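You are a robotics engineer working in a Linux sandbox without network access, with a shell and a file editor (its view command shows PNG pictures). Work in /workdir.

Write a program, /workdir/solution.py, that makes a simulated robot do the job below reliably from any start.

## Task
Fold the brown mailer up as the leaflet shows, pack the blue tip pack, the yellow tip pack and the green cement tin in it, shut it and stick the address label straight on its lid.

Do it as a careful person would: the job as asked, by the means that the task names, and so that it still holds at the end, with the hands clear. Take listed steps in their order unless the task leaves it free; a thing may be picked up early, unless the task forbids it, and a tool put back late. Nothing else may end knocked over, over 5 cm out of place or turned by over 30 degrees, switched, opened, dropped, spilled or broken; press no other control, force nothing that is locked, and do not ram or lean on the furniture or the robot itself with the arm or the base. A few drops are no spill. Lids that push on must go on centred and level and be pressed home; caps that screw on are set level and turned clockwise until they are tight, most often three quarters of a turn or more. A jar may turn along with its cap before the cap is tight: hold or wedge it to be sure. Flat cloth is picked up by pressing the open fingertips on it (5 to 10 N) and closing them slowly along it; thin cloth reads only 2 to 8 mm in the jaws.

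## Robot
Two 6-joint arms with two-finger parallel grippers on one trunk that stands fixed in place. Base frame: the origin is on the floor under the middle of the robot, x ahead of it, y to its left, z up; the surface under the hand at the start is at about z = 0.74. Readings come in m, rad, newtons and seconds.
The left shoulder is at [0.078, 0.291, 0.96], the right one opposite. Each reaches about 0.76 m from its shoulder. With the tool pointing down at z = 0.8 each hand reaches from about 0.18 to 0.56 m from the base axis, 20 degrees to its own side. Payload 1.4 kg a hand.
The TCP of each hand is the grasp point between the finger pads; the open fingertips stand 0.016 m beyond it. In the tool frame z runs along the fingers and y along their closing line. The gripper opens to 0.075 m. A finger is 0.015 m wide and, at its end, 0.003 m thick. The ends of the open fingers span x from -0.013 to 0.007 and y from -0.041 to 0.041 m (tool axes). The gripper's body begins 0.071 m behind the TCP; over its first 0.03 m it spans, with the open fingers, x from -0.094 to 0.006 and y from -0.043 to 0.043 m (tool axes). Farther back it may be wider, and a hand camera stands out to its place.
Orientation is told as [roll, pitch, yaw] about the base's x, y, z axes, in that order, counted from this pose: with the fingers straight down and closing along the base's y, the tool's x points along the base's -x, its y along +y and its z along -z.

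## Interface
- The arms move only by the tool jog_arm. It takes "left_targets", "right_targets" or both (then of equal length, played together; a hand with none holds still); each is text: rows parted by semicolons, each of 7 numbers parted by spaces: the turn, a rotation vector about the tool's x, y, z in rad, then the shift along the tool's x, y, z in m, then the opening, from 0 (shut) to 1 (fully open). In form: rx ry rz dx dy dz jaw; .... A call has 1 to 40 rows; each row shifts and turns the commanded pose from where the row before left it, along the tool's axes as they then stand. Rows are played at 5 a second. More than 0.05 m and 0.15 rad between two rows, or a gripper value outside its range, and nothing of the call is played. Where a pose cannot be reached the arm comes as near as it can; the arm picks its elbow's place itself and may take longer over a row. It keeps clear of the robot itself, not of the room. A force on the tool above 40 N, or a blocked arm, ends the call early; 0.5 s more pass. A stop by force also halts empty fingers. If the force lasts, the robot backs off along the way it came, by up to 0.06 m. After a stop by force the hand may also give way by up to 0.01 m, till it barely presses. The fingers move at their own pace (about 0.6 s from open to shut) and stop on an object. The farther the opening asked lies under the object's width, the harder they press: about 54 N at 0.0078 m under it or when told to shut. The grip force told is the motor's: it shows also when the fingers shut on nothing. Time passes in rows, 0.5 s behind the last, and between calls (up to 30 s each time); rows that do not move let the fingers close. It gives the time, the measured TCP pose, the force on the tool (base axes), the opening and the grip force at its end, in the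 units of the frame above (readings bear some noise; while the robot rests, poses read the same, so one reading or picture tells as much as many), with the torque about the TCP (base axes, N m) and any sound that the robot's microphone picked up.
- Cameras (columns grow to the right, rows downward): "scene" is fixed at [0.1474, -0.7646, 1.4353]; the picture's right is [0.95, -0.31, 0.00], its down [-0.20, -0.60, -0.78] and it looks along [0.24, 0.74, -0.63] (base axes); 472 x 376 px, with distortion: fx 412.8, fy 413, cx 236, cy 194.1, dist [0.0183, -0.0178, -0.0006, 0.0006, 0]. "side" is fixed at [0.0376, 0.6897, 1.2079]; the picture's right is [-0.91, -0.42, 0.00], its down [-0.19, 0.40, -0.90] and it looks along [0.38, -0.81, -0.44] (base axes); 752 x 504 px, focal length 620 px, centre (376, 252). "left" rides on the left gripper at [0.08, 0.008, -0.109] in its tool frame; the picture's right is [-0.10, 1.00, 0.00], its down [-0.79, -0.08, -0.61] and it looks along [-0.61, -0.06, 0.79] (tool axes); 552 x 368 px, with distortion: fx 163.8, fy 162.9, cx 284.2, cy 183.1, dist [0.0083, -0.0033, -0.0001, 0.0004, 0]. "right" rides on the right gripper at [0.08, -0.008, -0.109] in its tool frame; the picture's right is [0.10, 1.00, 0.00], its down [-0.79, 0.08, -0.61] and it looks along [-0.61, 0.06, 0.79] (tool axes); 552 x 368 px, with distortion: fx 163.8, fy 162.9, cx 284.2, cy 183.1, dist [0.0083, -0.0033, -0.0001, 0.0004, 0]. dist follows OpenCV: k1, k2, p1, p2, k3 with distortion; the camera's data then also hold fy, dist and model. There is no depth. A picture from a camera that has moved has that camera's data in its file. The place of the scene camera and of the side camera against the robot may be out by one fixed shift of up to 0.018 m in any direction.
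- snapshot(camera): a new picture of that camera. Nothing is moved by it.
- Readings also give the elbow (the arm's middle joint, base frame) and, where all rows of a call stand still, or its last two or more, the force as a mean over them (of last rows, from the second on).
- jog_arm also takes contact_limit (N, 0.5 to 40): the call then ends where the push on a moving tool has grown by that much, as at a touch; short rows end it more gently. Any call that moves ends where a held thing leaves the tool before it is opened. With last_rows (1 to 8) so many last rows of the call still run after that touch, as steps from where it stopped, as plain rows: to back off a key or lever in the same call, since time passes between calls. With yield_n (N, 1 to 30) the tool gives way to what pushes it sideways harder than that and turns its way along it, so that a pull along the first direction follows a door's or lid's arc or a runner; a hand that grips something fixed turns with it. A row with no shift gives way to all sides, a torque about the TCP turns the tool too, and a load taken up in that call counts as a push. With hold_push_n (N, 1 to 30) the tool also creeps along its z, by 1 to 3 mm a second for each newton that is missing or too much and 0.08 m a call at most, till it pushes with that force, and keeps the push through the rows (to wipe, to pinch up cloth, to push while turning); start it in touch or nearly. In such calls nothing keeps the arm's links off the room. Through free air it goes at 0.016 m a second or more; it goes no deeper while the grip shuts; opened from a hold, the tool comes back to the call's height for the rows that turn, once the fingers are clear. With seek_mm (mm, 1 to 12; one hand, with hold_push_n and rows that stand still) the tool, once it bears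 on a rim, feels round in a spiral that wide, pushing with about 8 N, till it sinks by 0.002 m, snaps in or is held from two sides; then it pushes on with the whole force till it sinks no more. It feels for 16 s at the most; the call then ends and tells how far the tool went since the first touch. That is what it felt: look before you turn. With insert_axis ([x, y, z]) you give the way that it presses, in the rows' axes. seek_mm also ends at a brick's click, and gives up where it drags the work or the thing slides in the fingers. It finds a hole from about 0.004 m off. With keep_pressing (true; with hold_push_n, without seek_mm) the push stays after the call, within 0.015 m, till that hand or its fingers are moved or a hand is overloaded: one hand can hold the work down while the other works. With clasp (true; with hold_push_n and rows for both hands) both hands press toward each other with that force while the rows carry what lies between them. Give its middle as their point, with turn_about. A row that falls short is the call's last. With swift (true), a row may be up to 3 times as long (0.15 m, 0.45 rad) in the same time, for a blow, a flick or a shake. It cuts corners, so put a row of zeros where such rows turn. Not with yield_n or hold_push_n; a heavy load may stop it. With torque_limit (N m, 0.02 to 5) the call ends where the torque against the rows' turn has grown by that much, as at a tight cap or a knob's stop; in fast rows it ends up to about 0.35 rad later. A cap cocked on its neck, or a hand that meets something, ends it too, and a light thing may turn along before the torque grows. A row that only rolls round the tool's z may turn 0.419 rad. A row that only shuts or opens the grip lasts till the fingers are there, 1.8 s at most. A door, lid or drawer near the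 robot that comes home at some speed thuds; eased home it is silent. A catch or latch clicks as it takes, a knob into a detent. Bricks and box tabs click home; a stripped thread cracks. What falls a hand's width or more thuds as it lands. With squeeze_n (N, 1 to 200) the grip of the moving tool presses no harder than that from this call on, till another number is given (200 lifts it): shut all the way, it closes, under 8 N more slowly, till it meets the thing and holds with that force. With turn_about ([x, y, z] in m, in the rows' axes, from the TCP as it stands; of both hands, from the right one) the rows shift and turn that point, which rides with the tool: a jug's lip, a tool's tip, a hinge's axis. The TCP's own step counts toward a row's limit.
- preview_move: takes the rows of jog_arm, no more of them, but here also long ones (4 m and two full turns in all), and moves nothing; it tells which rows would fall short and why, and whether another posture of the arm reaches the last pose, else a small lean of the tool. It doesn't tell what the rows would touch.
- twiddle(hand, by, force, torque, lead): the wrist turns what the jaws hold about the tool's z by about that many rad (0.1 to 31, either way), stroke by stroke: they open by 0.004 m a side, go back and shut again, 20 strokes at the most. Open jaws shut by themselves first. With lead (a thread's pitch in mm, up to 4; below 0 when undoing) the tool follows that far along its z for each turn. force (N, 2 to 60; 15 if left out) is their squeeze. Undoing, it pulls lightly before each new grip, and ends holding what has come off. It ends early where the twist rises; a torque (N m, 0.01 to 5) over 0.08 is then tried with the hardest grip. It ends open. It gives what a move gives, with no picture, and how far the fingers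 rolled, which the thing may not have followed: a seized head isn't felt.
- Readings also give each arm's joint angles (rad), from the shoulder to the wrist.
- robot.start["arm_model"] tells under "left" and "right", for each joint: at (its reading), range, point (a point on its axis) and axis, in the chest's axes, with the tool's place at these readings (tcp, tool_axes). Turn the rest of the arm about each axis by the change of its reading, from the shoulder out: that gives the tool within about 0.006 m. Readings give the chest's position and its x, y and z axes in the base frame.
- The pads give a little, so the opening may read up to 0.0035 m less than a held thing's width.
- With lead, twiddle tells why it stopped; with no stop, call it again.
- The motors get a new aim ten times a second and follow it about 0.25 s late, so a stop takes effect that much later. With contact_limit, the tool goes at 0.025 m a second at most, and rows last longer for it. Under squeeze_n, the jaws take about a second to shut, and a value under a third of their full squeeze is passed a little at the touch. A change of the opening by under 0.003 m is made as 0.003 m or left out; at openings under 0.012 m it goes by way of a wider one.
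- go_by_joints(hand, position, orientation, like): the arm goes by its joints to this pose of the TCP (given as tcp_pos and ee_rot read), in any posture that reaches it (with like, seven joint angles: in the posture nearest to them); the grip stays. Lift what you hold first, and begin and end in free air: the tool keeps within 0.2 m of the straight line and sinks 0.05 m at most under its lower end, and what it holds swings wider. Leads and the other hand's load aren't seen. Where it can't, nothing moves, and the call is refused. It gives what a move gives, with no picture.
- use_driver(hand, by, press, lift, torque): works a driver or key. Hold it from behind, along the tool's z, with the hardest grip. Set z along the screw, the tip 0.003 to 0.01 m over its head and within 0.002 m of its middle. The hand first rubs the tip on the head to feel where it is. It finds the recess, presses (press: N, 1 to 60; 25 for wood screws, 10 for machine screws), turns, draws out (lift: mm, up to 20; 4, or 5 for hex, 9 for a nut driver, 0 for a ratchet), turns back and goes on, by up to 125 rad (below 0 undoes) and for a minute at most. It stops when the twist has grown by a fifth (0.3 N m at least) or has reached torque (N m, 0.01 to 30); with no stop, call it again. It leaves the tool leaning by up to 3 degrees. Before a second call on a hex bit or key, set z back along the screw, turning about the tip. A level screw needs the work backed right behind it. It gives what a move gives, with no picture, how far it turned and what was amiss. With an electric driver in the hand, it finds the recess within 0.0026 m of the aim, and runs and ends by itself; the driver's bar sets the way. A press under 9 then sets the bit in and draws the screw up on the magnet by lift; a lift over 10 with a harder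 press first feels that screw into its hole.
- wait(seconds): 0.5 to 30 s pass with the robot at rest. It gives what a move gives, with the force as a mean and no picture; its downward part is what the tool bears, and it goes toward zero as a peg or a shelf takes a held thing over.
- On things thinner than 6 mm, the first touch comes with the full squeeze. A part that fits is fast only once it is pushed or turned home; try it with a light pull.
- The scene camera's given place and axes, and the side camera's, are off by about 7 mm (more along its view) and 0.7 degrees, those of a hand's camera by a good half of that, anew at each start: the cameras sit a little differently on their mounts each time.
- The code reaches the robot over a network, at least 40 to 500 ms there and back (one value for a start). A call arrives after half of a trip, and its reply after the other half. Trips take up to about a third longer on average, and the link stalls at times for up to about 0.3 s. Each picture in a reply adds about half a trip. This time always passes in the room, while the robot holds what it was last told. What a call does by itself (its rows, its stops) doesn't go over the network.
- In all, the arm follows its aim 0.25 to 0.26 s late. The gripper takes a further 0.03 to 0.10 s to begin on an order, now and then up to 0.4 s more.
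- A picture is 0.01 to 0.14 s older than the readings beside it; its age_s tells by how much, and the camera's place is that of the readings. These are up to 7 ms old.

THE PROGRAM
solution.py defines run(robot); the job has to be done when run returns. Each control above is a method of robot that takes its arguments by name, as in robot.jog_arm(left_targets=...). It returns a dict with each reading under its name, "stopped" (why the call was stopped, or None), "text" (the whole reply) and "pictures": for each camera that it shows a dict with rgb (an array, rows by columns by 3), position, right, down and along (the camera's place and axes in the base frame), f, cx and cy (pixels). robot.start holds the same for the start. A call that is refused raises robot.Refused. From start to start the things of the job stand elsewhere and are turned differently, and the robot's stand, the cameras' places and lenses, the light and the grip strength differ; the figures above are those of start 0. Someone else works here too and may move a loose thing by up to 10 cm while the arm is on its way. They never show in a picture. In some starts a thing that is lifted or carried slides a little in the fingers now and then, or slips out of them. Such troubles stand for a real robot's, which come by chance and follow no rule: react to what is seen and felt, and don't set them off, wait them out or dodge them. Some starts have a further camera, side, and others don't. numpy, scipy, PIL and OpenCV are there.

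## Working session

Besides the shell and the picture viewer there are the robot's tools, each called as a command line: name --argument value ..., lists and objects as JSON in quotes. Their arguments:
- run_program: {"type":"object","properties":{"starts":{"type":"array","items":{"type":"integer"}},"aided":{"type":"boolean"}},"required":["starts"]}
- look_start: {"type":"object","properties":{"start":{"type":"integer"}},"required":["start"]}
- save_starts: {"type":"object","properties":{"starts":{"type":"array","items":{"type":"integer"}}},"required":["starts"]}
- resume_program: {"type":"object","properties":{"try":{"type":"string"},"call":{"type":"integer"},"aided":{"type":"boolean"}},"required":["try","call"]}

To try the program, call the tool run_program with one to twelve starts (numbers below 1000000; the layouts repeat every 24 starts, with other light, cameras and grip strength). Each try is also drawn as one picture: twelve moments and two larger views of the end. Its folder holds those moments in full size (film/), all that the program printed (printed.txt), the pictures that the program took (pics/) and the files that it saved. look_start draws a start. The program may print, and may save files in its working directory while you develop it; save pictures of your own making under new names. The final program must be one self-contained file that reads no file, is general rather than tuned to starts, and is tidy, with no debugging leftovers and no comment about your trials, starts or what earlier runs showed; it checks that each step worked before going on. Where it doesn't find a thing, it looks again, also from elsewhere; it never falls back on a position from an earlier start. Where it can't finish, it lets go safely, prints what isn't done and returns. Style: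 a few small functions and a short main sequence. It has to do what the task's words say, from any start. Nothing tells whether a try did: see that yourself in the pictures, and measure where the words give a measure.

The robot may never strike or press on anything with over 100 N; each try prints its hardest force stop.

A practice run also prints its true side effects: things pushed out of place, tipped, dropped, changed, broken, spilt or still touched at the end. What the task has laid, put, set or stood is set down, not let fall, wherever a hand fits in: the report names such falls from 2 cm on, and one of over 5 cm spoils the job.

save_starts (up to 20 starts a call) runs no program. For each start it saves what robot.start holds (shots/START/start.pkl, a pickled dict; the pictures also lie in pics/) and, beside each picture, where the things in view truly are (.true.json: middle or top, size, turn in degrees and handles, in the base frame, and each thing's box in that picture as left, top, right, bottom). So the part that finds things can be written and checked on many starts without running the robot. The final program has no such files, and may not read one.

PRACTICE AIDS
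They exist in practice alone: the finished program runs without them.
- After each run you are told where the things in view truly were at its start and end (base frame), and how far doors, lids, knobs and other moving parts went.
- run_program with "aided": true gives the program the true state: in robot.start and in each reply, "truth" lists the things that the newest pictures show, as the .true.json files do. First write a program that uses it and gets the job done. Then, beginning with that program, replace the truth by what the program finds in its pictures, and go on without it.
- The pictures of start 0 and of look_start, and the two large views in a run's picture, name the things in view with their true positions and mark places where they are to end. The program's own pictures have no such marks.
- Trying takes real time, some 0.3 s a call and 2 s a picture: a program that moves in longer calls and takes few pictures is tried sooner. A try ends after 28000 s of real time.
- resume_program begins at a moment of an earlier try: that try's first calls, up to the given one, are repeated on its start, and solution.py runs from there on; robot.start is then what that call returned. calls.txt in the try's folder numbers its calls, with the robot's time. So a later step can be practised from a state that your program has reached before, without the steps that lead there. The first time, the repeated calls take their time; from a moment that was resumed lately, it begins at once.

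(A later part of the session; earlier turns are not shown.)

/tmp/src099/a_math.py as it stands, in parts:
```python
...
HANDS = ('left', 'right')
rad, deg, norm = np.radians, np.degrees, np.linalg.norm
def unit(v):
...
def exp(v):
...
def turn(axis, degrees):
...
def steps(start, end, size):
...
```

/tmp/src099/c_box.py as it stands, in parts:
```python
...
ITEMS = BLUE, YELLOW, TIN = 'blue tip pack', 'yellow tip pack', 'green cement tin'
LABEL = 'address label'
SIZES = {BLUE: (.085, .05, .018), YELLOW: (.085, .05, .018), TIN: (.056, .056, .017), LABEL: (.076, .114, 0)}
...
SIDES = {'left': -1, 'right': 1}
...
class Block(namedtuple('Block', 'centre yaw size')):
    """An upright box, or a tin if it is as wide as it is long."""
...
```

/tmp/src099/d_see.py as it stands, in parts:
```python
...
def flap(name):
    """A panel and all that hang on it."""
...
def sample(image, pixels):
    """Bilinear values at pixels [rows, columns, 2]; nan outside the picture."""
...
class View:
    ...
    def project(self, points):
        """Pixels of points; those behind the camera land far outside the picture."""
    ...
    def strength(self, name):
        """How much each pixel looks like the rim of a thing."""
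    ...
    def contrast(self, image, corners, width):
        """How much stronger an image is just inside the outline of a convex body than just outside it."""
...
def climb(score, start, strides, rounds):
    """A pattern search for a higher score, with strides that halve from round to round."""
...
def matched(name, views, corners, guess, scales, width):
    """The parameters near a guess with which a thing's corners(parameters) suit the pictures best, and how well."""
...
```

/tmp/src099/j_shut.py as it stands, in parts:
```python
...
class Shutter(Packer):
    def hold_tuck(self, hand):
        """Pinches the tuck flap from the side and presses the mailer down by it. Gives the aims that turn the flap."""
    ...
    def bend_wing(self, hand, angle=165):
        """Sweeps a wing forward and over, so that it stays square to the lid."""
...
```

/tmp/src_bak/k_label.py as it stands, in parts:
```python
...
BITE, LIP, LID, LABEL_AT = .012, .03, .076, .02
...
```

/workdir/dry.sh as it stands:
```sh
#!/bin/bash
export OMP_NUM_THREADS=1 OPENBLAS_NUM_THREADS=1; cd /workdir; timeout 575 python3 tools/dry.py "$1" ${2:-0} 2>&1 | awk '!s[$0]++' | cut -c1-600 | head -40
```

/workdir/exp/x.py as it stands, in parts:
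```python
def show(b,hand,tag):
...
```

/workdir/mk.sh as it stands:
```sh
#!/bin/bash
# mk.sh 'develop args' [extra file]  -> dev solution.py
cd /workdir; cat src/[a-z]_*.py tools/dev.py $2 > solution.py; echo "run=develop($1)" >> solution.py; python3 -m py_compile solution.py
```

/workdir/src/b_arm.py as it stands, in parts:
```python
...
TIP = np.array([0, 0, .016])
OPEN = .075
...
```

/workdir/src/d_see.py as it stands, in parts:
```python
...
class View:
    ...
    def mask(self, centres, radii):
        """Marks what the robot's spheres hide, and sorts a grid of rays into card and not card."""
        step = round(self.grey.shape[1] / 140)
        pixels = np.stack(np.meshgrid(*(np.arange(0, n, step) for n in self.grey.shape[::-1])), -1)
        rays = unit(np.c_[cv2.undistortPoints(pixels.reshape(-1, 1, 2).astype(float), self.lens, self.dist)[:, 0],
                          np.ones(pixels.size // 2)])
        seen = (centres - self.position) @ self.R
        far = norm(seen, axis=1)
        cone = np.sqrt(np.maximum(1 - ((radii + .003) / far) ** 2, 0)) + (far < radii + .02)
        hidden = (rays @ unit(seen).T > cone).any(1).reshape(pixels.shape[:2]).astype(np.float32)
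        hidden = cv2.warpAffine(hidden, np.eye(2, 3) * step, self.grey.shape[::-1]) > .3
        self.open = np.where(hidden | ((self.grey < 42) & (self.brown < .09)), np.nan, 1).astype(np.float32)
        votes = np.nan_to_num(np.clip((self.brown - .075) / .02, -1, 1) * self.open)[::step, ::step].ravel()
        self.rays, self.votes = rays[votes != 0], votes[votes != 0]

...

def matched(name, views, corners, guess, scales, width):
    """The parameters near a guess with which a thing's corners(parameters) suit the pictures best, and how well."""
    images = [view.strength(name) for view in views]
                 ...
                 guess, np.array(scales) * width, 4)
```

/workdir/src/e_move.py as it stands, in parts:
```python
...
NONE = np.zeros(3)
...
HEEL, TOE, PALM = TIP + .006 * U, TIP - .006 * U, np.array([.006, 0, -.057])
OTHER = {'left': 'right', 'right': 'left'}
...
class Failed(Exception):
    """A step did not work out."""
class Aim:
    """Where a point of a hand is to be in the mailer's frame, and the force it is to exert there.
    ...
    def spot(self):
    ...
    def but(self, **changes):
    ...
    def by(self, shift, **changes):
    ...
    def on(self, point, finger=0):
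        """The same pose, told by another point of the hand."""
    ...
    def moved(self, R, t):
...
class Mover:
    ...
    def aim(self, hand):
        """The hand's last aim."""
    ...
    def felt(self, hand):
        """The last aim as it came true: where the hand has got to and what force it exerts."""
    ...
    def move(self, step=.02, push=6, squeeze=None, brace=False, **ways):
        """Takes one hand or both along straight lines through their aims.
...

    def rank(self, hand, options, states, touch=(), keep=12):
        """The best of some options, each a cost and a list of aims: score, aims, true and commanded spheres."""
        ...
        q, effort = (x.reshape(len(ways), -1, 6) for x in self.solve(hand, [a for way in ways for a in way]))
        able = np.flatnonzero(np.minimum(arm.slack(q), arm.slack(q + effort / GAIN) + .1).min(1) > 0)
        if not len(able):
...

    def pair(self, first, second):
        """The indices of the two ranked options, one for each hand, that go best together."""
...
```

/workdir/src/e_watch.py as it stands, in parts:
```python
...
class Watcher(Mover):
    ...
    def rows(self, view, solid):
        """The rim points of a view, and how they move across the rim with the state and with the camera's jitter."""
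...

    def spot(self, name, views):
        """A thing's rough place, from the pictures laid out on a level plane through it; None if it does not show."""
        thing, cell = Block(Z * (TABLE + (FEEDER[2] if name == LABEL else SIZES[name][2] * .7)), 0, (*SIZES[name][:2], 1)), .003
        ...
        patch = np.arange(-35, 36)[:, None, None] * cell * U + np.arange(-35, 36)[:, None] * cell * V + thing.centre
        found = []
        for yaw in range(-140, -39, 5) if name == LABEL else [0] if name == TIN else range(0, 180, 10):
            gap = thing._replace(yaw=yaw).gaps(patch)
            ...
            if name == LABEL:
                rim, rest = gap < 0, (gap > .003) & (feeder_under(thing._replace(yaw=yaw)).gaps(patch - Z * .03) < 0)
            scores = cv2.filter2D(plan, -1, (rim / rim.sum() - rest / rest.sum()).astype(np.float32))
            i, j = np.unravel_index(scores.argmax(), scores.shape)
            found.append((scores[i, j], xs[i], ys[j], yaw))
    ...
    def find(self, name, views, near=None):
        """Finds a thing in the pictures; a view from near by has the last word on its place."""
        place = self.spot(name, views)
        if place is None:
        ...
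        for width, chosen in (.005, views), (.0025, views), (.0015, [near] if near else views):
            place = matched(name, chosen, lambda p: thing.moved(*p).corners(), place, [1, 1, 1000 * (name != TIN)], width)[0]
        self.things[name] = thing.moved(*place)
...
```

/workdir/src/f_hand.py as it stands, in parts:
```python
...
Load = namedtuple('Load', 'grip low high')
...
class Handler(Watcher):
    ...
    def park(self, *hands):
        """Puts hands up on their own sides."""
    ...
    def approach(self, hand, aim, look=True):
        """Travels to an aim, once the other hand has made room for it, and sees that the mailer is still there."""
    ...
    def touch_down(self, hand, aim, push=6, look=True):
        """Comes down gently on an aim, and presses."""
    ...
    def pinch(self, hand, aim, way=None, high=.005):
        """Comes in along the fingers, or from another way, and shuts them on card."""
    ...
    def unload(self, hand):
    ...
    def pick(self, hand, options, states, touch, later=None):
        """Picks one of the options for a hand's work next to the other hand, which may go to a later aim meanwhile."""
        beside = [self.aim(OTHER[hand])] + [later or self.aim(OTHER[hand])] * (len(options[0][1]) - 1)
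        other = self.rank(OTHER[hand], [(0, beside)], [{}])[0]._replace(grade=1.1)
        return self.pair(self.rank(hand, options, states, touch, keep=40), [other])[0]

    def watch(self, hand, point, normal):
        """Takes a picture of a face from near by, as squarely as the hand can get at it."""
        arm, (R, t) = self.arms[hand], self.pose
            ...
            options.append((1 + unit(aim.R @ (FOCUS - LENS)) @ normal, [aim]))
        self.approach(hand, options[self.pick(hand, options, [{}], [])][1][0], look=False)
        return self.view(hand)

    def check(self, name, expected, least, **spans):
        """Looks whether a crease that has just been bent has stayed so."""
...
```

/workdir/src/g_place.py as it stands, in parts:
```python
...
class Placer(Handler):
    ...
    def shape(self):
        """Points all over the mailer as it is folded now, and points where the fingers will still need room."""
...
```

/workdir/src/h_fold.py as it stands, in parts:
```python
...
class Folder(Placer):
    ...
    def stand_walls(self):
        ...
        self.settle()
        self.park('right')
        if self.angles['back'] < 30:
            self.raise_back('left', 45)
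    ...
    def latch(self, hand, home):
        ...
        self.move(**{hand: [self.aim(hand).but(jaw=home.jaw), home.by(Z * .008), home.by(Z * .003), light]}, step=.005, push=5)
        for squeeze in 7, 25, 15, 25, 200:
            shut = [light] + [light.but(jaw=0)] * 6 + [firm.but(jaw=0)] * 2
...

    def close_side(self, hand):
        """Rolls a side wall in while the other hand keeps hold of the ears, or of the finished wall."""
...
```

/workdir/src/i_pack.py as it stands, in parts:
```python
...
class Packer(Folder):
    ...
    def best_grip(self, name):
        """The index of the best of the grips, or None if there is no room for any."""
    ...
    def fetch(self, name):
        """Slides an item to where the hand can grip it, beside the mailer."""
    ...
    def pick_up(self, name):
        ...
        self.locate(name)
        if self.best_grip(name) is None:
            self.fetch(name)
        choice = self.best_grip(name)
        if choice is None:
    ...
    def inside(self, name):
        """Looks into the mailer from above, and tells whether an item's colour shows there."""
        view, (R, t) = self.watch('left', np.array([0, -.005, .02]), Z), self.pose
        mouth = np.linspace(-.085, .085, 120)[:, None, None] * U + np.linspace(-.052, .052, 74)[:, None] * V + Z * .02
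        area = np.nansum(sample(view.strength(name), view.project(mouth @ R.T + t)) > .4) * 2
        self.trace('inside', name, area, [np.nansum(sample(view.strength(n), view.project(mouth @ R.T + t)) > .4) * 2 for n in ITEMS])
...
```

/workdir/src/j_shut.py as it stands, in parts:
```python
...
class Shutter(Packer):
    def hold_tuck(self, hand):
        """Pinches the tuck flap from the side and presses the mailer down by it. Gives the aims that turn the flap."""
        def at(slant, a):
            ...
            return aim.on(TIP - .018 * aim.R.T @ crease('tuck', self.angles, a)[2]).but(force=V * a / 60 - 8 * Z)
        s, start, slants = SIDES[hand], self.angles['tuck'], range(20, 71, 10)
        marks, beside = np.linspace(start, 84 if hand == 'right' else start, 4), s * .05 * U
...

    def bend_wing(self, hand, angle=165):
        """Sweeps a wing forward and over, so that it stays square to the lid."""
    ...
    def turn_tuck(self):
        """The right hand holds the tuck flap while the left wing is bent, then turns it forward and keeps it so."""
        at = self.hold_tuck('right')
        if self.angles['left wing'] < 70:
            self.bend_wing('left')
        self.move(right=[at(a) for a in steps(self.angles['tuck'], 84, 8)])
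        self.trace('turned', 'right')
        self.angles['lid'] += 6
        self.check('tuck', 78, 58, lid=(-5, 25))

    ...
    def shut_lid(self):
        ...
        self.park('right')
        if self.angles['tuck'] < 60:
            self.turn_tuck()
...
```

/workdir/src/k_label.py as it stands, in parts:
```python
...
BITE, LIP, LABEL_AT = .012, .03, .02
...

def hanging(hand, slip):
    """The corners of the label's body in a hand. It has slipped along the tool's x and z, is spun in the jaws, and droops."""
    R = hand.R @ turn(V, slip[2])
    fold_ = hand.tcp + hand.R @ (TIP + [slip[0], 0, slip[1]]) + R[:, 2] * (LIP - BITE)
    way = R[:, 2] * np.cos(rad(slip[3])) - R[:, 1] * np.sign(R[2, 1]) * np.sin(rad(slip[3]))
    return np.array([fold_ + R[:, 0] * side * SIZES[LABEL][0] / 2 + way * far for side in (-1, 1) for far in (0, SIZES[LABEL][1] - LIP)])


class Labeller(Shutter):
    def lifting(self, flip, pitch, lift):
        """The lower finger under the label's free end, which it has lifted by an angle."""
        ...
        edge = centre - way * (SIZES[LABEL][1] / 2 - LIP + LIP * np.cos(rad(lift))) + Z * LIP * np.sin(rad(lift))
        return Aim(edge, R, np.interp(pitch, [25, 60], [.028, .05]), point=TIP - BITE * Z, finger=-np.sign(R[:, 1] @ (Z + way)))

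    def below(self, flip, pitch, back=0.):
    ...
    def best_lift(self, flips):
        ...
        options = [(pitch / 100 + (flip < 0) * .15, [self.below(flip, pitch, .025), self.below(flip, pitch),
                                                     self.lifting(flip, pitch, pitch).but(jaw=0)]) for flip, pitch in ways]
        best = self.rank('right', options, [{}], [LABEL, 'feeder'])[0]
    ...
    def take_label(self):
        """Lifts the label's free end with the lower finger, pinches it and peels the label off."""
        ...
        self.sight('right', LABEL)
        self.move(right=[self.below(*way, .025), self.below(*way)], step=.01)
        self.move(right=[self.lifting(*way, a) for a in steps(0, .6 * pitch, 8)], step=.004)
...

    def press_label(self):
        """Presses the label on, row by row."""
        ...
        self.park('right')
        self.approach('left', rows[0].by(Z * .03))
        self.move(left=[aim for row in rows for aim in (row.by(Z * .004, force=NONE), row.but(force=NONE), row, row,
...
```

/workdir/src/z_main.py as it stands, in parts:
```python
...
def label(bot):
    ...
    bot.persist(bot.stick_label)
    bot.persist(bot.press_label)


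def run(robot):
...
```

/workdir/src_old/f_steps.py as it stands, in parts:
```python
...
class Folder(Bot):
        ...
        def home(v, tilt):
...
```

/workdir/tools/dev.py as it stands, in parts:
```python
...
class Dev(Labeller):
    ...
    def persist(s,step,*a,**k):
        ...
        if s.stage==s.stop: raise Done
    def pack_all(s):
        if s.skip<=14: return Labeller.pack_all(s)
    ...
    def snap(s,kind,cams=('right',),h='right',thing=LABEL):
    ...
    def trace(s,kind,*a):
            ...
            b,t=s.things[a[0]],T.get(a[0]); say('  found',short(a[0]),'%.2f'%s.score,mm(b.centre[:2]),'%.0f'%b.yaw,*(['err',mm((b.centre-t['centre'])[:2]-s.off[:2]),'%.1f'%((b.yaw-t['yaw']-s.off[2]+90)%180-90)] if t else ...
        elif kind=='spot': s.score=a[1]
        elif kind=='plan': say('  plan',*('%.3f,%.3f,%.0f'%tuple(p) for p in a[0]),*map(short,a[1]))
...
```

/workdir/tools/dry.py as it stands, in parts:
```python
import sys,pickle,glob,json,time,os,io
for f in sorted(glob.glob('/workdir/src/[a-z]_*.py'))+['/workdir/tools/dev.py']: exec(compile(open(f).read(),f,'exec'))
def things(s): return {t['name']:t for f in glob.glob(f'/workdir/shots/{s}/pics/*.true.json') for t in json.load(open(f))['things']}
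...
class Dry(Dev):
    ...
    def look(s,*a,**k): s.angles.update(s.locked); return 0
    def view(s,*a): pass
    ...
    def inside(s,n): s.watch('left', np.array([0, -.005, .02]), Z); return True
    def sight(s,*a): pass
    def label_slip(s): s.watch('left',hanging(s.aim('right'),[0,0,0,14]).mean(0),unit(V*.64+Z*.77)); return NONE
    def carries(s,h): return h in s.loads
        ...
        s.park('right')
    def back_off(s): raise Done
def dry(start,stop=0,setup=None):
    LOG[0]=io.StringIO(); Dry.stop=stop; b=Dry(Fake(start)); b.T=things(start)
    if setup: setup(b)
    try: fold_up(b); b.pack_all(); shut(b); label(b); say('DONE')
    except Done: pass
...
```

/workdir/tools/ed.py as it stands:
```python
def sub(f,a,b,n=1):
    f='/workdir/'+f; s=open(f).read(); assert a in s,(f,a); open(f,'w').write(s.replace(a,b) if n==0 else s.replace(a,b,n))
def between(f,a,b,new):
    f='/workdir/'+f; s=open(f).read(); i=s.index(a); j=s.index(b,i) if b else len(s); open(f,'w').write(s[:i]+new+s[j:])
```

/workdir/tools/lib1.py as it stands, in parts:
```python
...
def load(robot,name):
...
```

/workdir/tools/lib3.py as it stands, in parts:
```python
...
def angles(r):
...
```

View /workdir/v/m.png

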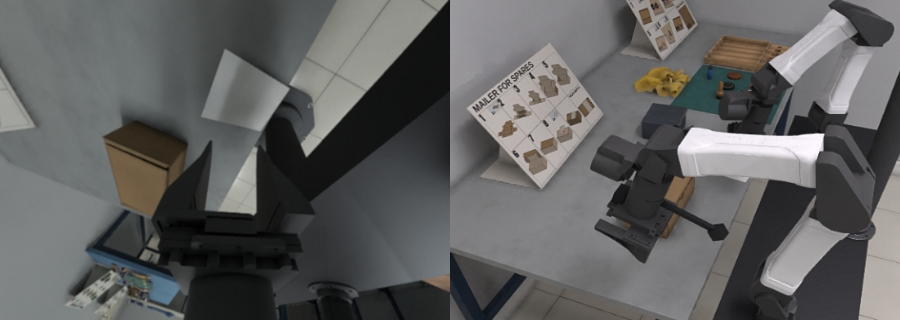

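```bash
cd /workdir && cat > /tmp/e.py <<'E'
from ed import *
# masks
sub('src/d_see.py',"""        hidden = (rays @ unit(seen).T > cone).any(1).reshape(pixels.shape[:2]).astype(np.float32)
""","""        ahead, _, sink = self.R @ rays.T * [[1], [1], [-1]]
        stand = (sink > 0) & ((.162 - self.position[0]) * sink > (self.position[2] - .84) * ahead) & bool(self.arm)
        hidden = ((rays @ unit(seen).T > cone).any(1) | stand).reshape(pixels.shape[:2]).astype(np.float32)
""")
sub('src/d_see.py','''"""Marks what the robot's spheres hide, and sorts''','''"""Marks what the robot's spheres and its stand hide, and sorts''')
between('src/d_see.py','def matched(',None,'''def matched(name, views, parts, guess, scales, width):
    """The parameters near a guess with which the corners of a thing's parts(parameters) suit the pictures best, and how well."""
    images = [view.strength(name) for view in views]
    return climb(lambda p: sum(view.contrast(image, part, width) for part in parts(p) for view, image in zip(views, images)),
                 guess, np.array(scales) * width, 4)
''')
sub('src/e_watch.py',"lambda p: thing.moved(*p).corners(), place","lambda p: [thing.moved(*p).corners()], place")
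sub('src/e_watch.py','''    def spot(self, name, views):
        """A thing's rough place, from the pictures laid out on a level plane through it; None if it does not show."""''',
'''    def spot(self, name, views, within=1.):
        """A thing's rough place, from the pictures laid out on a level plane through it; None if it does not show.
        The smaller within is, the more closely it has to be at its last known place."""''')
sub('src/e_watch.py',"""        found = []
        for yaw in range(-140""","""        found, away = [], norm((ground - self.things[name].centre)[..., :2], axis=-1) / within if name in self.things else 0
        for yaw in range(-140""")
sub('src/e_watch.py',"rest / rest.sum()).astype(np.float32))\n","rest / rest.sum()).astype(np.float32)) - .25 * away ** 2\n")
sub('src/e_watch.py',"place = self.spot(name, views)","place = self.spot(name, views, .15 if name == LABEL else 1)")
# the other hand in pick
sub('src/e_move.py',"def rank(self, hand, options, states, touch=(), keep=12):","def rank(self, hand, options, states, touch=(), keep=12, least=0):")
sub('src/e_move.py',"+ .1).min(1) > 0)","+ .1).min(1) > least)")
sub('src/f_hand.py',"[(0, beside)], [{}])[0]","[(0, beside)], [{}], least=-np.inf)[0]")
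# latch
between('src/h_fold.py',"        for squeeze in 7, 25, 15, 25, 200:","    def close_side(",'''        for squeeze in 7, 25, 15, 25, 200, 7, 25:
            shut = [light] + [light.but(jaw=0)] * 6 + [firm.but(jaw=0)] * 2
            try:
                for way in shut, [prying.but(jaw=0)] + [prying.but(jaw=.017)] * 3, [firm.but(jaw=.035)] * 2:
                    if self.clicks == clicks:
                        self.move(**{hand: way}, push=4, squeeze=squeeze)
                        self.trace('press', hand)
            except Failed:
                self.move(**{OTHER[hand]: self.aim(OTHER[hand]).but(force=-13 * Z)})
                if norm(self.felt(hand).on(PALM).p - home.p) > .04:
                    raise
            if self.clicks > clicks:
                return self.move(**{hand: home.but(force=-13 * Z, jaw=0)}, squeeze=30)
        raise Failed(f'the {hand} wall has not clicked home')

''')
# packing
sub('src/i_pack.py',"""        if self.best_grip(name) is None:
            self.fetch(name)
""","""        for _ in range(3):
            if self.best_grip(name) is None:
                self.fetch(name)
""")
between('src/i_pack.py',"        area = np.nansum(","    def pack_all(","""        area = (sample(view.strength(name), view.project(mouth @ R.T + t)) > {BLUE: .04, YELLOW: .45, TIN: .1}[name]).mean()
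        self.trace('inside', name, area)
        return area > .03

""")
# tuck
sub('src/j_shut.py','''Gives the aims that turn the flap."""''','''Gives the aims that turn the flap forward."""''')
between('src/j_shut.py',"        s, start, slants =","    def bend_wing(","""        s, start = SIDES[hand], self.angles['tuck']
        beside, ways = s * .05 * U, list(product(range(20, 71, 10), (84, 76, 68) if hand == 'right' else [start]))
        options = [(abs(slant - 45) / 300 - end / 25, [at(slant, start).by(beside)] + [at(slant, a) for a in np.linspace(start, end, 4)])
                   for slant, end in ways]
        slant, end = ways[self.pick(hand, options, [{'tuck': a} for a in (start, *np.linspace(start, ways[0][1], 4))], ['tuck'])]
        self.pinch(hand, at(slant, start), way=beside)
        self.move(**{hand: at(slant, start)})
        return [at(slant, a) for a in steps(start, end, 8)], end

""")
sub('src/j_shut.py','Gives the aims that turn the flap forward."""','Gives the aims that turn the flap, and how far."""')
sub('src/j_shut.py',"        at = self.hold_tuck('right')","        way, angle = self.hold_tuck('right')")
sub('src/j_shut.py',"self.move(right=[at(a) for a in steps(self.angles['tuck'], 84, 8)])","self.move(right=way)")
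sub('src/j_shut.py',"""        self.angles['lid'] += 6
        self.check('tuck', 78, 58, lid=(-5, 25))""","""        self.angles['lid'] += 3
        self.check('tuck', angle - 3, 56, lid=(-5, 25))""")
sub('src/j_shut.py',"if self.angles['tuck'] < 60:","if self.angles['tuck'] < 56:")
# label
between('src/k_label.py',"def hanging(","class Labeller",'''def hanging(hand, slip):
    """The corners of the label's lip and body in a hand. It has slipped along the tool's x and z, is spun in the jaws, and droops."""
    R = hand.R @ turn(V, slip[2])
    fold_ = hand.tcp + hand.R @ (TIP + [slip[0], 0, slip[1]]) + R[:, 2] * (LIP - BITE)
    way = R[:, 2] * np.cos(rad(slip[3])) - R[:, 1] * np.sign(R[2, 1]) * np.sin(rad(slip[3]))
    return np.array([[fold_ + R[:, 0] * side * SIZES[LABEL][0] / 2 + end for side in (-1, 1) for end in (NONE, far)]
                     for far in (-R[:, 2] * LIP, way * (SIZES[LABEL][1] - LIP))])


''')
sub('src/k_label.py',"""        return Aim(edge, R, np.interp(pitch, [25, 60], [.028, .05]), point""","""        wide = np.clip((BITE * np.sin(rad(pitch)) + .012) / np.cos(rad(pitch)), .028, OPEN)
        return Aim(edge, R, np.interp(lift, [0, pitch - 12], [wide, .013]), point""")
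sub('src/k_label.py',"self.lifting(flip, pitch, pitch).but(jaw=0)])","self.lifting(flip, pitch, pitch - 12)])")
between('src/k_label.py',"        self.move(right=[self.below(*way, .025), self.below(*way)], step=.01)","    def press_label(",'''        self.move(right=[self.below(*way, .025), self.below(*way)], step=.01, squeeze=200)
        self.move(right=[self.lifting(*way, a) for a in steps(0, pitch - 12, 3.5)], step=.004)
        self.trace('snap', 'lifted')
        held = self.aim('right').on(TIP).but(jaw=0)
        self.move(right=[held] * 4, squeeze=20)
        self.trace('snap', 'held')
        self.loads['right'] = Load(self.goal['right'], -1, .003)
        self.move(right=held.by(unit(held.R[:, 2] * [1, 1, 0]) * .024 + Z * .1), step=.008)
        self.trace('snap', 'up')
        self.label_taken([self.view('right')])
        corners = (hanging(held, [0, 0, 0, 14])[1] - held.tcp) @ held.R
        self.arms['right'].load = np.c_[np.linspace(*np.linspace(corners[:2], corners[2:], 4).swapaxes(0, 1), 4).reshape(-1, 3), np.full(16, .004)]

    def label_taken(self, views):
        if self.spot(LABEL, views, .01):
            self.unload('right')
            raise Failed('the label has stayed on the feeder')

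    def label_slip(self):
        """Looks how the label hangs in the hand."""
        (R, t), hand, arm = self.pose, self.felt('right').moved(*self.pose), self.arms['right']
        corners = (hanging(hand, [0, 0, 0, 14])[1] - t) @ R
        normal = unit(np.cross(corners[1] - corners[0], corners[2] - corners[0]))
        self.watch('left', corners.mean(0), normal * np.sign(normal[2]))
        load, arm.load = arm.load, arm.load[:0]
        views, arm.load = [self.view(name) for name in ('left', *self.fixed)], load
        self.label_taken(views)
        seeds = [matched(LABEL, views, partial(hanging, hand), [0, 0, spin, droop], [1, 1, 600, 600], .005)
                 for spin, droop in product((-12, 0, 12), (5, 25))]
        slip = max(seeds, key=lambda found: found[1])[0]
        for width in .0025, .0015:
            slip, score = matched(LABEL, views, partial(hanging, hand), slip, [1, 1, 600, 600], width)
        self.trace('slip', slip * [1e3, 1e3, 1, 1], score)
        return slip

    def stick_label(self):
        """Lays the label on the lid, pins it there with the other hand and draws the fingers off it."""
        if not self.carries('right'):
            self.take_label()
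        self.look('left', *self.fixed)
        spots = [(aside * 4, (LABEL_AT - aside, v)) for aside, v in product((0, .015), (.032, .044))]
        pitches, stands = (22, 26, 30, 35, 40, 45), self.stands('left', spots, height=LID)
        pins = [(cost, [aim.but(force=-14 * Z)] * 2 + [aim.by(Z * .07 - U * .12, force=NONE)]) for cost, (aim,) in stands]
        ways = [partial(laid, self.flip, pitch) for pitch in pitches]
        options = [(pitch / 100, [at(0), at(0).by(-V * .04), at(40)]) for pitch, at in zip(pitches, ways)]
        choice, pin = self.pair(self.rank('right', options, [{}], ['lid', 'front', 'tuck']), self.rank('left', pins, [{}], ['lid'], keep=100))
        self.approach('right', ways[choice](40).by(Z * .03))
        at = partial(ways[choice], slip=self.label_slip())
        self.approach('left', pins[pin][1][2])
        self.unload('right')
        with suppress(Failed):
            self.move(right=[at(a) for a in steps(40, -1, 5)], step=.005)
            self.trace('snap', 'laid')
            self.touch_down('left', pins[pin][1][0], look=False)
            free = at(-1).on(TIP, -np.sign(at(0).R[2, 1])).but(jaw=.012)
            self.move(right=[free, free, free.by(-V * .045)], step=.004)
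            self.trace('snap', 'free')
            self.move(right=free.by(-V * .045 + Z * .05))
        self.back_off()

''')
sub('src/f_hand.py','''    def watch(self, hand, point, normal):
        """Takes a picture of a face from near by, as squarely as the hand can get at it."""''','''    def watch(self, hand, point, normal):
        """Brings a hand's camera near to a face, as squarely as the hand can get at it."""''')
sub('src/f_hand.py',"[1][0], look=False)\n        return self.view(hand)\n","[1][0], look=False)\n")
sub('src/i_pack.py',"        view, (R, t) = self.watch('left', np.array([0, -.005, .02]), Z), self.pose\n","        self.watch('left', np.array([0, -.005, .02]), Z)\n        view, (R, t) = self.view('left'), self.pose\n")
sub('src/k_label.py',"        self.park('right')\n        self.approach('left', rows[0]","        self.approach('left', rows[0]")
open('/workdir/src/k_label.py','a').write('''
    def check_label(self):
        """Looks at the lid from above, and sees that the label is on it and straight."""
        def outline(place):
            return [Block(Z * LID, 0, SIZES[LABEL]).moved(*place).corners() @ R.T + t]
        self.watch('left', np.array([LABEL_AT, 0, LID]), Z)
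        self.look('left', *self.fixed)
        views, (R, t), place = [self.view('left')], self.pose, [LABEL_AT, 0, 0]
        for width in .006, .003, .0015:
            place, score = matched(LABEL, views, outline, place, [1, 1, 1000], width)
        self.trace('label', np.round(place * [1e3, 1e3, 1], 1), score)
        if score < 100 or abs(place[2]) > 6:
            raise Failed('the label is not straight on the lid')
''')
sub('src/z_main.py',"    bot.persist(bot.press_label)\n","    bot.persist(bot.press_label)\n    bot.persist(bot.check_label, tries=2)\n")
sub('tools/dev.py',"        elif kind=='spot':","        elif kind=='snap':\n            if s.peek: s.snap(a[0],('right',) if a[0] in('lifted','held','up') else s.fixed[-1:])\n        elif kind=='spot':")
sub('tools/dry.py',"hanging(s.aim('right'),[0,0,0,14]).mean(0)","hanging(s.aim('right'),[0,0,0,14])[1].mean(0)")
sub('tools/dry.py',"    def back_off(s): raise Done","    def back_off(s):\n        if s.stage!=20: raise Done\n        s.park(*HANDS)\n    def label_taken(s,v): pass\n    def check_label(s): s.watch('left',np.array([LABEL_AT,0,LID]),Z)")
E
PYTHONPATH=tools python3 /tmp/e.py; cat > /tmp/v.py <<'E'
exec(open('/workdir/tools/rv.py').read())
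for st,n in (50,637),(52,579),(53,734):
    b=at(118,st,n); b.watch=lambda *a:0; b.loads['right']=0
    try: b.label_slip()
    except Failed as e: print(e)
    print(b.score)
b=at(118,48,815); b.sight('right',LABEL)
b=at(118,53,503); b.sight('left',BLUE)
b=at(119,52,582); print(b.spot(LABEL,[b.view('right')],.01),b.score)
for st,k in [(48,565),(52,445),(52,464)]:
    b=at(118,st,k); b.watch=lambda *a:0
    for n in ITEMS: b.robot.n=k-1; b.inside(n)
E
python3 /tmp/v.py
```

```text
  slip [ 4.06 -2.5   0.64 11.99] 2089.0618
0.04918383032083246
the label has stayed on the feeder
0.7297390007972717
the label has stayed on the feeder
0.7300390481948849
  found al 0.44 [305 -389] -101 err [1 0] 0.2Traceback (most recent call last):
  File "/tmp/v.py", line 8, in <module>
    b=at(118,53,503); b.sight('left',BLUE)
                      ~~~~~~~^^^^^^^^^^^^^
  File "/workdir/src/f_hand.py", line 211, in sight
    self.find(name, [view, self.view('scene')], view)
    ~~~~~~~~~^^^^^^^^^^^^^^^^^^^^^^^^^^^^^^^^^^^^^^^^
  File "/workdir/src/e_watch.py", line 192, in find
    raise Failed(f'the {name} is not to be seen')
Failed: the blue tip pack is not to be seen
```

```bash
cd /workdir && cat > /tmp/v.py <<'E'
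exec(open('/workdir/tools/rv.py').read())
b=at(118,53,503); vs=[b.view('left'),b.view('scene')]; ims=[]
for v in vs:
    b.spot(BLUE,[v]); print(b.score)
    g=b.things[BLUE].centre+np.linspace(.08,-.08,200)[:,None,None]*U+np.linspace(.08,-.08,200)[:,None]*V+Z*.004
    ims+=[np.nan_to_num(sample(v.rgb,v.project(g)))[...,::-1],np.repeat(np.nan_to_num(sample(v.strength(BLUE),v.project(g)),nan=.3)[...,None]*255,3,2)]
cv2.imwrite('v/m.png',np.clip(np.hstack(ims),0,255).astype(np.uint8))
E
python3 /tmp/v.py
```

```text
0.1289988341474533
-6.640624999992255e-08
```

View /workdir/v/m.png

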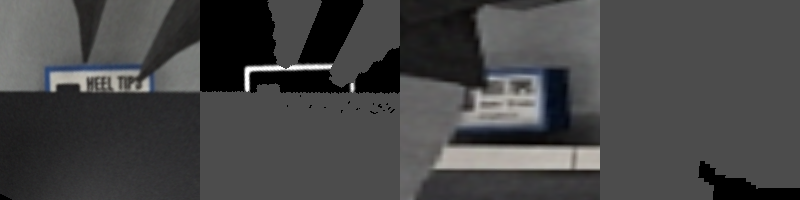

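```bash
cd /workdir && cat > /tmp/e.py <<'E'
from ed import *
sub('src/e_watch.py',"        found, away = [], norm((ground - self.things[name].centre)[..., :2], axis=-1) / within if name in self.things else 0\n",
"""        found, odds = [], 0
        if name in self.things:
            away = norm((ground - self.things[name].centre)[..., :2], axis=-1)
            odds = .08 * np.exp(-(away / .015) ** 2) - .25 * (away / within) ** 2
""")
sub('src/e_watch.py'," - .25 * away ** 2\n"," + odds\n")
E
PYTHONPATH=tools python3 /tmp/e.py; ./mk.sh "source='118',stage=19,peek=1,tries=2"; grep "== 20" runs/118_start*/log.txt
```

```text
runs/118_start48/log.txt:== 20 stick_label call 808 t 1343.6
runs/118_start50/log.txt:== 20 stick_label call 618 t 1046.8
runs/118_start52/log.txt:== 20 stick_label call 560 t 1143.3
runs/118_start53/log.txt:== 20 stick_label call 715 t 1040.3
```

resume_program --try "118_start52" --call 560 --aided true

```text
start 52: the program ran to its end; ended at 1268 s after 52 calls; force stops 0; side effects: none; picture: runs/120_start52/film.png
truly, at the start (base frame, m): brown mailer middle [0.399, 0.005, 0.741], turned -79.0 degrees; blue tip pack middle [0.419, 0.318, 0.749], turned -8.0 degrees; brown mailer inside top [0.403, 0.006, 0.743], turned -79.0 degrees; yellow tip pack middle [0.644, 0.246, 0.749], turned -16.0 degrees; green cement tin middle [0.537, 0.261, 0.748], turned 4.0 degrees; address label middle [0.339, -0.369, 0.815], turned -90.0 degrees; brown mailer right front ear middle [0.333, -0.131, 0.741], turned to -0.0 degrees (shut 90.0, open 0.0); brown mailer front wall middle [0.308, -0.013, 0.741], turned to -0.0 degrees (shut 90.0, open 0.0); brown mailer right outer wall middle [0.426, -0.127, 0.741], turned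 to -0.0 degrees (shut 90.0, open 0.0); brown mailer right wall top middle [0.434, -0.167, 0.741], turned to 0.0 degrees (shut 90.0, open 0.0); brown mailer right inner wall middle [0.442, -0.205, 0.741], turned to 0.0 degrees (shut 90.0, open 0.0); brown mailer right back ear middle [0.513, -0.095, 0.741], turned to 0.0 degrees (shut 90.0, open 0.0); brown mailer left front ear middle [0.286, 0.105, 0.741], turned to -0.0 degrees (shut 90.0, open 0.0); brown mailer back wall middle [0.491, 0.023, 0.741], turned to -0.0 degrees (shut 90.0, open 0.0); label feeder middle [0.365, -0.369, 0.777], turned -90.0 degrees; brown mailer left outer wall middle [0.373, 0.137, 0.741], turned to -0.0 degrees (shut 90.0, open 0.0)
truly, at the end (base frame, m): address label middle [0.398, -0.022, 0.815], turned -90.0 degrees; label feeder middle [0.365, -0.369, 0.777], turned -90.0 degrees; brown mailer left wall top middle [0.402, 0.098, 0.814], turned to 91.1 degrees (shut 90.0, open 0.0); brown mailer right wall top middle [0.402, -0.092, 0.814], turned to 91.7 degrees (shut 90.0, open 0.0); brown mailer right front ear middle [0.37, -0.092, 0.777], turned to 89.5 degrees (shut 90.0, open 0.0); brown mailer left outer wall middle [0.402, 0.101, 0.778], turned to 89.6 degrees (shut 90.0, open 0.0); brown mailer right outer wall middle [0.402, -0.096, 0.778], turned to 89.6 degrees (shut 90.0, open 0.0); brown mailer left inner wall middle [0.402, 0.094, 0.778], turned to 88.4 degrees (shut 90.0, open 0.0); brown mailer right inner wall middle [0.402, -0.089, 0.778], turned to 87.8 degrees (shut 90.0, open 0.0); brown mailer right lid wing middle [0.404, -0.082, 0.785], turned to 93.9 degrees (shut 90.0, open 0.0); white dye bottle middle [0.335, -0.58, 0.782], turned -90.0 degrees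; brown mailer lid middle [0.402, 0.003, 0.812], turned to 91.4 degrees (shut 90.0, open 0.0); brown mailer front wall middle [0.345, 0.003, 0.778], turned to 89.3 degrees (shut 90.0, open 0.0); brown mailer tuck flap middle [0.348, 0.003, 0.777], turned to 88.3 degrees (shut 90.0, open 0.0); dauber brush middle [0.445, -0.58, 0.778], turned 90.0 degrees; brown mailer back wall middle [0.458, 0.003, 0.778], turned to 91.0 degrees (shut 90.0, open 0.0)
truly, parts that move: brown mailer right front ear turns from 90 (shut) to 0 (open) degrees: -0 at the start, -6.6 to 156.4 on the way, 89.5 at the end; brown mailer front wall turns from 90 (shut) to 0 (open) degrees: -0 at the start, -0 to 138.2 on the way, 89.3 at the end; brown mailer right outer wall turns from 90 (shut) to 0 (open) degrees: -0 at the start, -0 to 90.4 on the way, 89.6 at the end; brown mailer right wall top turns from 90 (shut) to 0 (open) degrees: 0 at the start, -1.5 to 94.9 on the way, 91.7 at the end; brown mailer right inner wall turns from 90 (shut) to 0 (open) degrees: 0 at the start, 0 to 135.9 on the way, 87.8 at the end; brown mailer right back ear turns from 90 (shut) to 0 (open) degrees: 0 at the start, 0 to 172 on the way, 89.5 at the end; brown mailer left front ear turns from 90 (shut) to 0 (open) degrees: -0 at the start, -5.7 to 156.4 on the way, 89.5 at the end; brown mailer back wall turns from 90 (shut) to 0 (open) degrees: -0 at the start, -0 to 91.1 on the way, 91 at the end
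```

```bash
cd /workdir && grep -v "pair\|travel" runs/120_start52/log.txt | cut -c1-130; ls runs/120_start52/peek; python3 tools/pk.py 120 52 $(ls runs/120_start52/peek | cut -d_ -f1 | paste -sd,) .68; cp v/m.png v/a.png;  python3 tools/vw.py 3 408 120:52:$(ls runs/120_start52/views | tail -3 | cut -d. -f1 | paste -sd,);python3 -c "
import cv2,numpy as np
a=cv2.imread('/workdir/v/a.png');b=cv2.imread('/workdir/v/m.png');w=min(a.shape[1],b.shape[1]);cv2.imwrite('/workdir/v/m.png',np.vstack([a[:,:w],b[:,:w]]))"
```

```text
== 20 stick_label call 560 t 1145.3
  found al 0.90 [344 -372] -90 err [-2 0] 0.0
  lift 1 65
  found al 0.74 [345 -373] -91 err [-1 -1] -0.6
  snap 571 lifted r [377 -112 98] d[4 -2 -1] F[-1 0 2] w12.5 | [344 -369 828] -90 tilt0
  snap 573 held r [377 -95 95] d[4 4 4] F[0 0 -1] w0.3 | [350 -369 832] -90 tilt0
  snap 575 up r [375 -74 191] d[3 2 0] F[0 0 1] w0.0 | [345 -368 891] -90 tilt71
  look 579 lsS q0.97 n463 [413 -1] -90.3 err[1 1] -0.2 
  look 581 r q0.97 n87 [414 -2] -90.5 err[2 -1] -0.5 
  slip [-4.69 -3.37 -0.26 11.43] 1998.991
  look 587 l q0.91 n35 [410 -2] -90.4 err[-2 -1] -0.3 
  snap 589 laid r [22 -43 88] d[2 0 3] F[0 0 0] w0.0 | [405 -22 824] -90 tilt2
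  snap 593 free r [27 -83 82] d[2 2 -1] F[1 -3 2] w12.2 | [402 -22 815] -90 tilt2
== 21 press_label call 598 t 1234.6
  look 600 l q0.74 n121 [411 0] -90.4 err[-2 2] -0.4 
== 22 check_label call 603 t 1253.4
  look 607 lsS q0.80 n363 [409 1] -90.3 err[0 1] -0.3 
  label [25.1 -3.   0. ] 2974.4695
DONE 1266.0
571_lifted.png
573_held.png
575_up.png
589_laid.png
593_free.png
```

View /workdir/v/m.png

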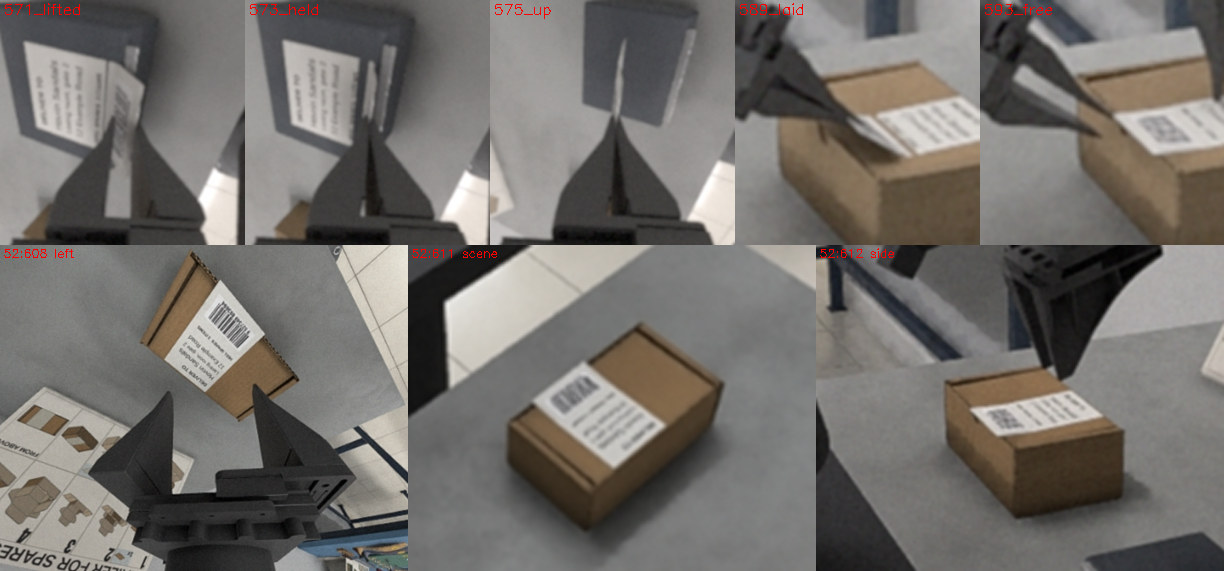

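```bash
cd /workdir && cat > /tmp/v.py <<'E'
import pickle,glob,cv2,numpy as np
# rank hand views by closeness of the camera to the leaflet's right end
best=[]
for f in glob.glob('runs/1[12][80]_start*/views/*.pkl'):
    cam,r,d=pickle.load(open(f,'rb'))
    if cam not in('right','left'): continue
    p=r['pictures'][cam]; im=cv2.imdecode(p['rgb'],1).astype(int)
    w=((im.min(2)>140)&(im[...,0]-im[...,2]>5)).sum()
    if p['position'][1]<-.15 and p['along'][0]>.05: best.append((p['position'][0]+.3*p['along'][0],w,f))
best.sort(reverse=True); ims=[]; seen=set()
for b in best:
    k=b[2].split('/')[1]
    if k in seen: continue
    seen.add(k); cam,r,d=pickle.load(open(b[2],'rb')); ims.append(cv2.imdecode(r['pictures'][cam]['rgb'],1)[...,::-1]); print(b)
cv2.imwrite('v/m.png',np.hstack(ims[:3]))
E
python3 /tmp/v.py
```

```text
(np.float64(0.61944), np.int64(19762), 'runs/118_start52/views/200.pkl')
(np.float64(0.6191899999999999), np.int64(234), 'runs/118_start51/views/290.pkl')
(np.float64(0.61564), np.int64(792), 'runs/118_start50/views/242.pkl')
(np.float64(0.61361), np.int64(41869), 'runs/118_start48/views/352.pkl')
(np.float64(0.6051099999999999), np.int64(30), 'runs/118_start49/views/320.pkl')
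(np.float64(0.58986), np.int64(3492), 'runs/118_start53/views/242.pkl')
(np.float64(0.42683), np.int64(35517), 'runs/120_start52/views/563.pkl')
```

View /workdir/v/m.png

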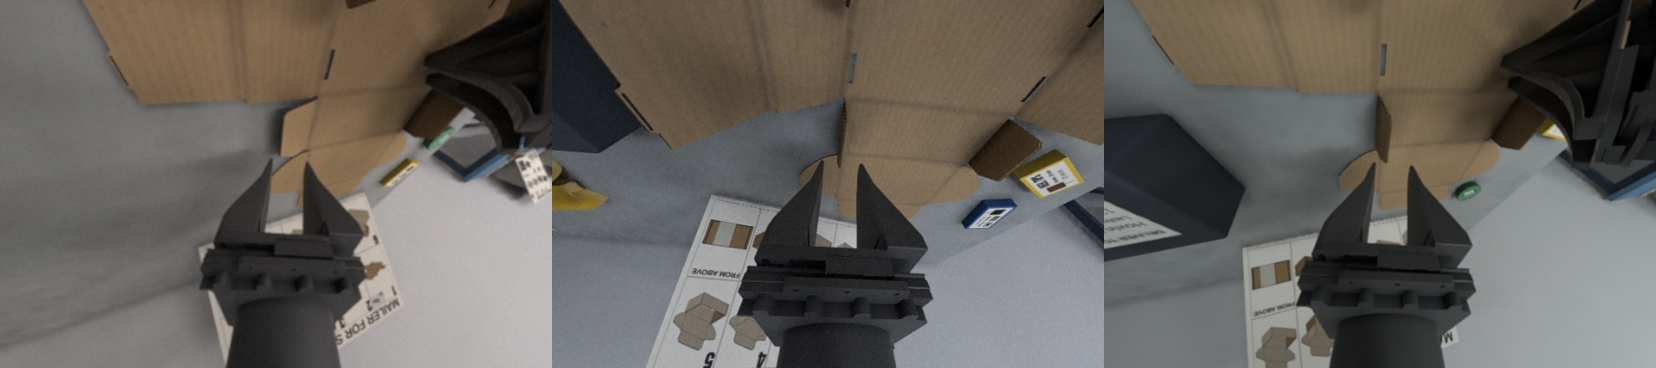

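resume_program --try "118_start53" --call 715 --aided true

```text
start 53: the program ran to its end; ended at 1135 s after 60 calls; force stops 0; side effects: none; picture: runs/121_start53/film.png
truly, at the start (base frame, m): brown mailer middle [0.422, -0.038, 0.741], turned -154.0 degrees; blue tip pack middle [0.289, 0.188, 0.749], turned -139.0 degrees; brown mailer inside top [0.424, -0.041, 0.743], turned -154.0 degrees; yellow tip pack middle [0.422, 0.225, 0.749], turned -107.0 degrees; green cement tin middle [0.513, 0.22, 0.748], turned -75.0 degrees; address label middle [0.27, -0.394, 0.815], turned -78.0 degrees; brown mailer right outer wall middle [0.3, -0.097, 0.741], turned to -0.0 degrees (shut 90.0, open 0.0); brown mailer right wall top middle [0.264, -0.114, 0.741], turned to 0.0 degrees (shut 90.0, open 0.0); brown mailer right back ear middle [0.354, -0.173, 0.741], turned to 0.0 degrees (shut 90.0, open 0.0); brown mailer right inner wall middle [0.229, -0.131, 0.741], turned to 0.0 degrees (shut 90.0, open 0.0); brown mailer right front ear middle [0.274, -0.008, 0.741], turned to -0.0 degrees (shut 90.0, open 0.0); brown mailer right lid wing middle [0.399, -0.253, 0.741], turned to 0.0 degrees (shut 90.0, open 0.0); brown mailer back wall middle [0.462, -0.121, 0.741], turned to -0.0 degrees (shut 90.0, open 0.0); brown mailer lid middle [0.502, -0.204, 0.741], turned to -0.0 degrees (shut 90.0, open 0.0); brown mailer front wall middle [0.381, 0.046, 0.741], turned to 0.0 degrees (shut 90.0, open 0.0); label feeder middle [0.296, -0.389, 0.777], turned -78.0 degrees
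truly, at the end (base frame, m): address label middle [0.434, -0.024, 0.815], turned -47.0 degrees; label feeder middle [0.295, -0.389, 0.777], turned -78.0 degrees; brown mailer left wall top middle [0.36, 0.064, 0.814], turned to 92.0 degrees (shut 90.0, open 0.0); brown mailer left outer wall middle [0.358, 0.067, 0.778], turned to 89.6 degrees (shut 90.0, open 0.0); brown mailer left lid wing middle [0.367, 0.06, 0.785], turned to 89.2 degrees (shut 90.0, open 0.0); brown mailer left inner wall middle [0.363, 0.061, 0.778], turned to 87.4 degrees (shut 90.0, open 0.0); brown mailer left front ear middle [0.337, 0.043, 0.777], turned to 89.5 degrees (shut 90.0, open 0.0); brown mailer right front ear middle [0.465, -0.098, 0.777], turned to 89.5 degrees (shut 90.0, open 0.0); brown mailer right wall top middle [0.488, -0.077, 0.814], turned to 91.4 degrees (shut 90.0, open 0.0); brown mailer front wall middle [0.382, -0.044, 0.778], turned to 89.3 degrees (shut 90.0, open 0.0); brown mailer tuck flap middle [0.384, -0.042, 0.777], turned to 88.3 degrees (shut 90.0, open 0.0); brown mailer right lid wing middle [0.484, -0.07, 0.785], turned to 89.2 degrees (shut 90.0, open 0.0); brown mailer right outer wall middle [0.49, -0.079, 0.778], turned to 89.6 degrees (shut 90.0, open 0.0); brown mailer right inner wall middle [0.485, -0.074, 0.778], turned to 88.0 degrees (shut 90.0, open 0.0); brown mailer lid middle [0.424, -0.006, 0.812], turned to 91.3 degrees (shut 90.0, open 0.0); brown mailer back wall middle [0.465, 0.031, 0.778], turned to 91.0 degrees (shut 90.0, open 0.0)
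truly, parts that move: brown mailer right outer wall turns from 90 (shut) to 0 (open) degrees: -0 at the start, -0 to 90.5 on the way, 89.6 at the end; brown mailer right wall top turns from 90 (shut) to 0 (open) degrees: 0 at the start, -3.4 to 94.9 on the way, 91.4 at the end; brown mailer right back ear turns from 90 (shut) to 0 (open) degrees: 0 at the start, 0 to 172 on the way, 89.5 at the end; brown mailer right inner wall turns from 90 (shut) to 0 (open) degrees: 0 at the start, 0 to 139.9 on the way, 88 at the end; brown mailer right front ear turns from 90 (shut) to 0 (open) degrees: -0 at the start, -7 to 156 on the way, 89.5 at the end; brown mailer right lid wing turns from 90 (shut) to 0 (open) degrees: 0 at the start, 0 to 162.5 on the way, 89.2 at the end; brown mailer back wall turns from 90 (shut) to 0 (open) degrees: -0 at the start, -0 to 91.1 on the way, 91 at the end; brown mailer lid turns from 90 (shut) to 0 (open) degrees: -0 at the start, -1.8 to 91.5 on the way, 91.3 at the end
```

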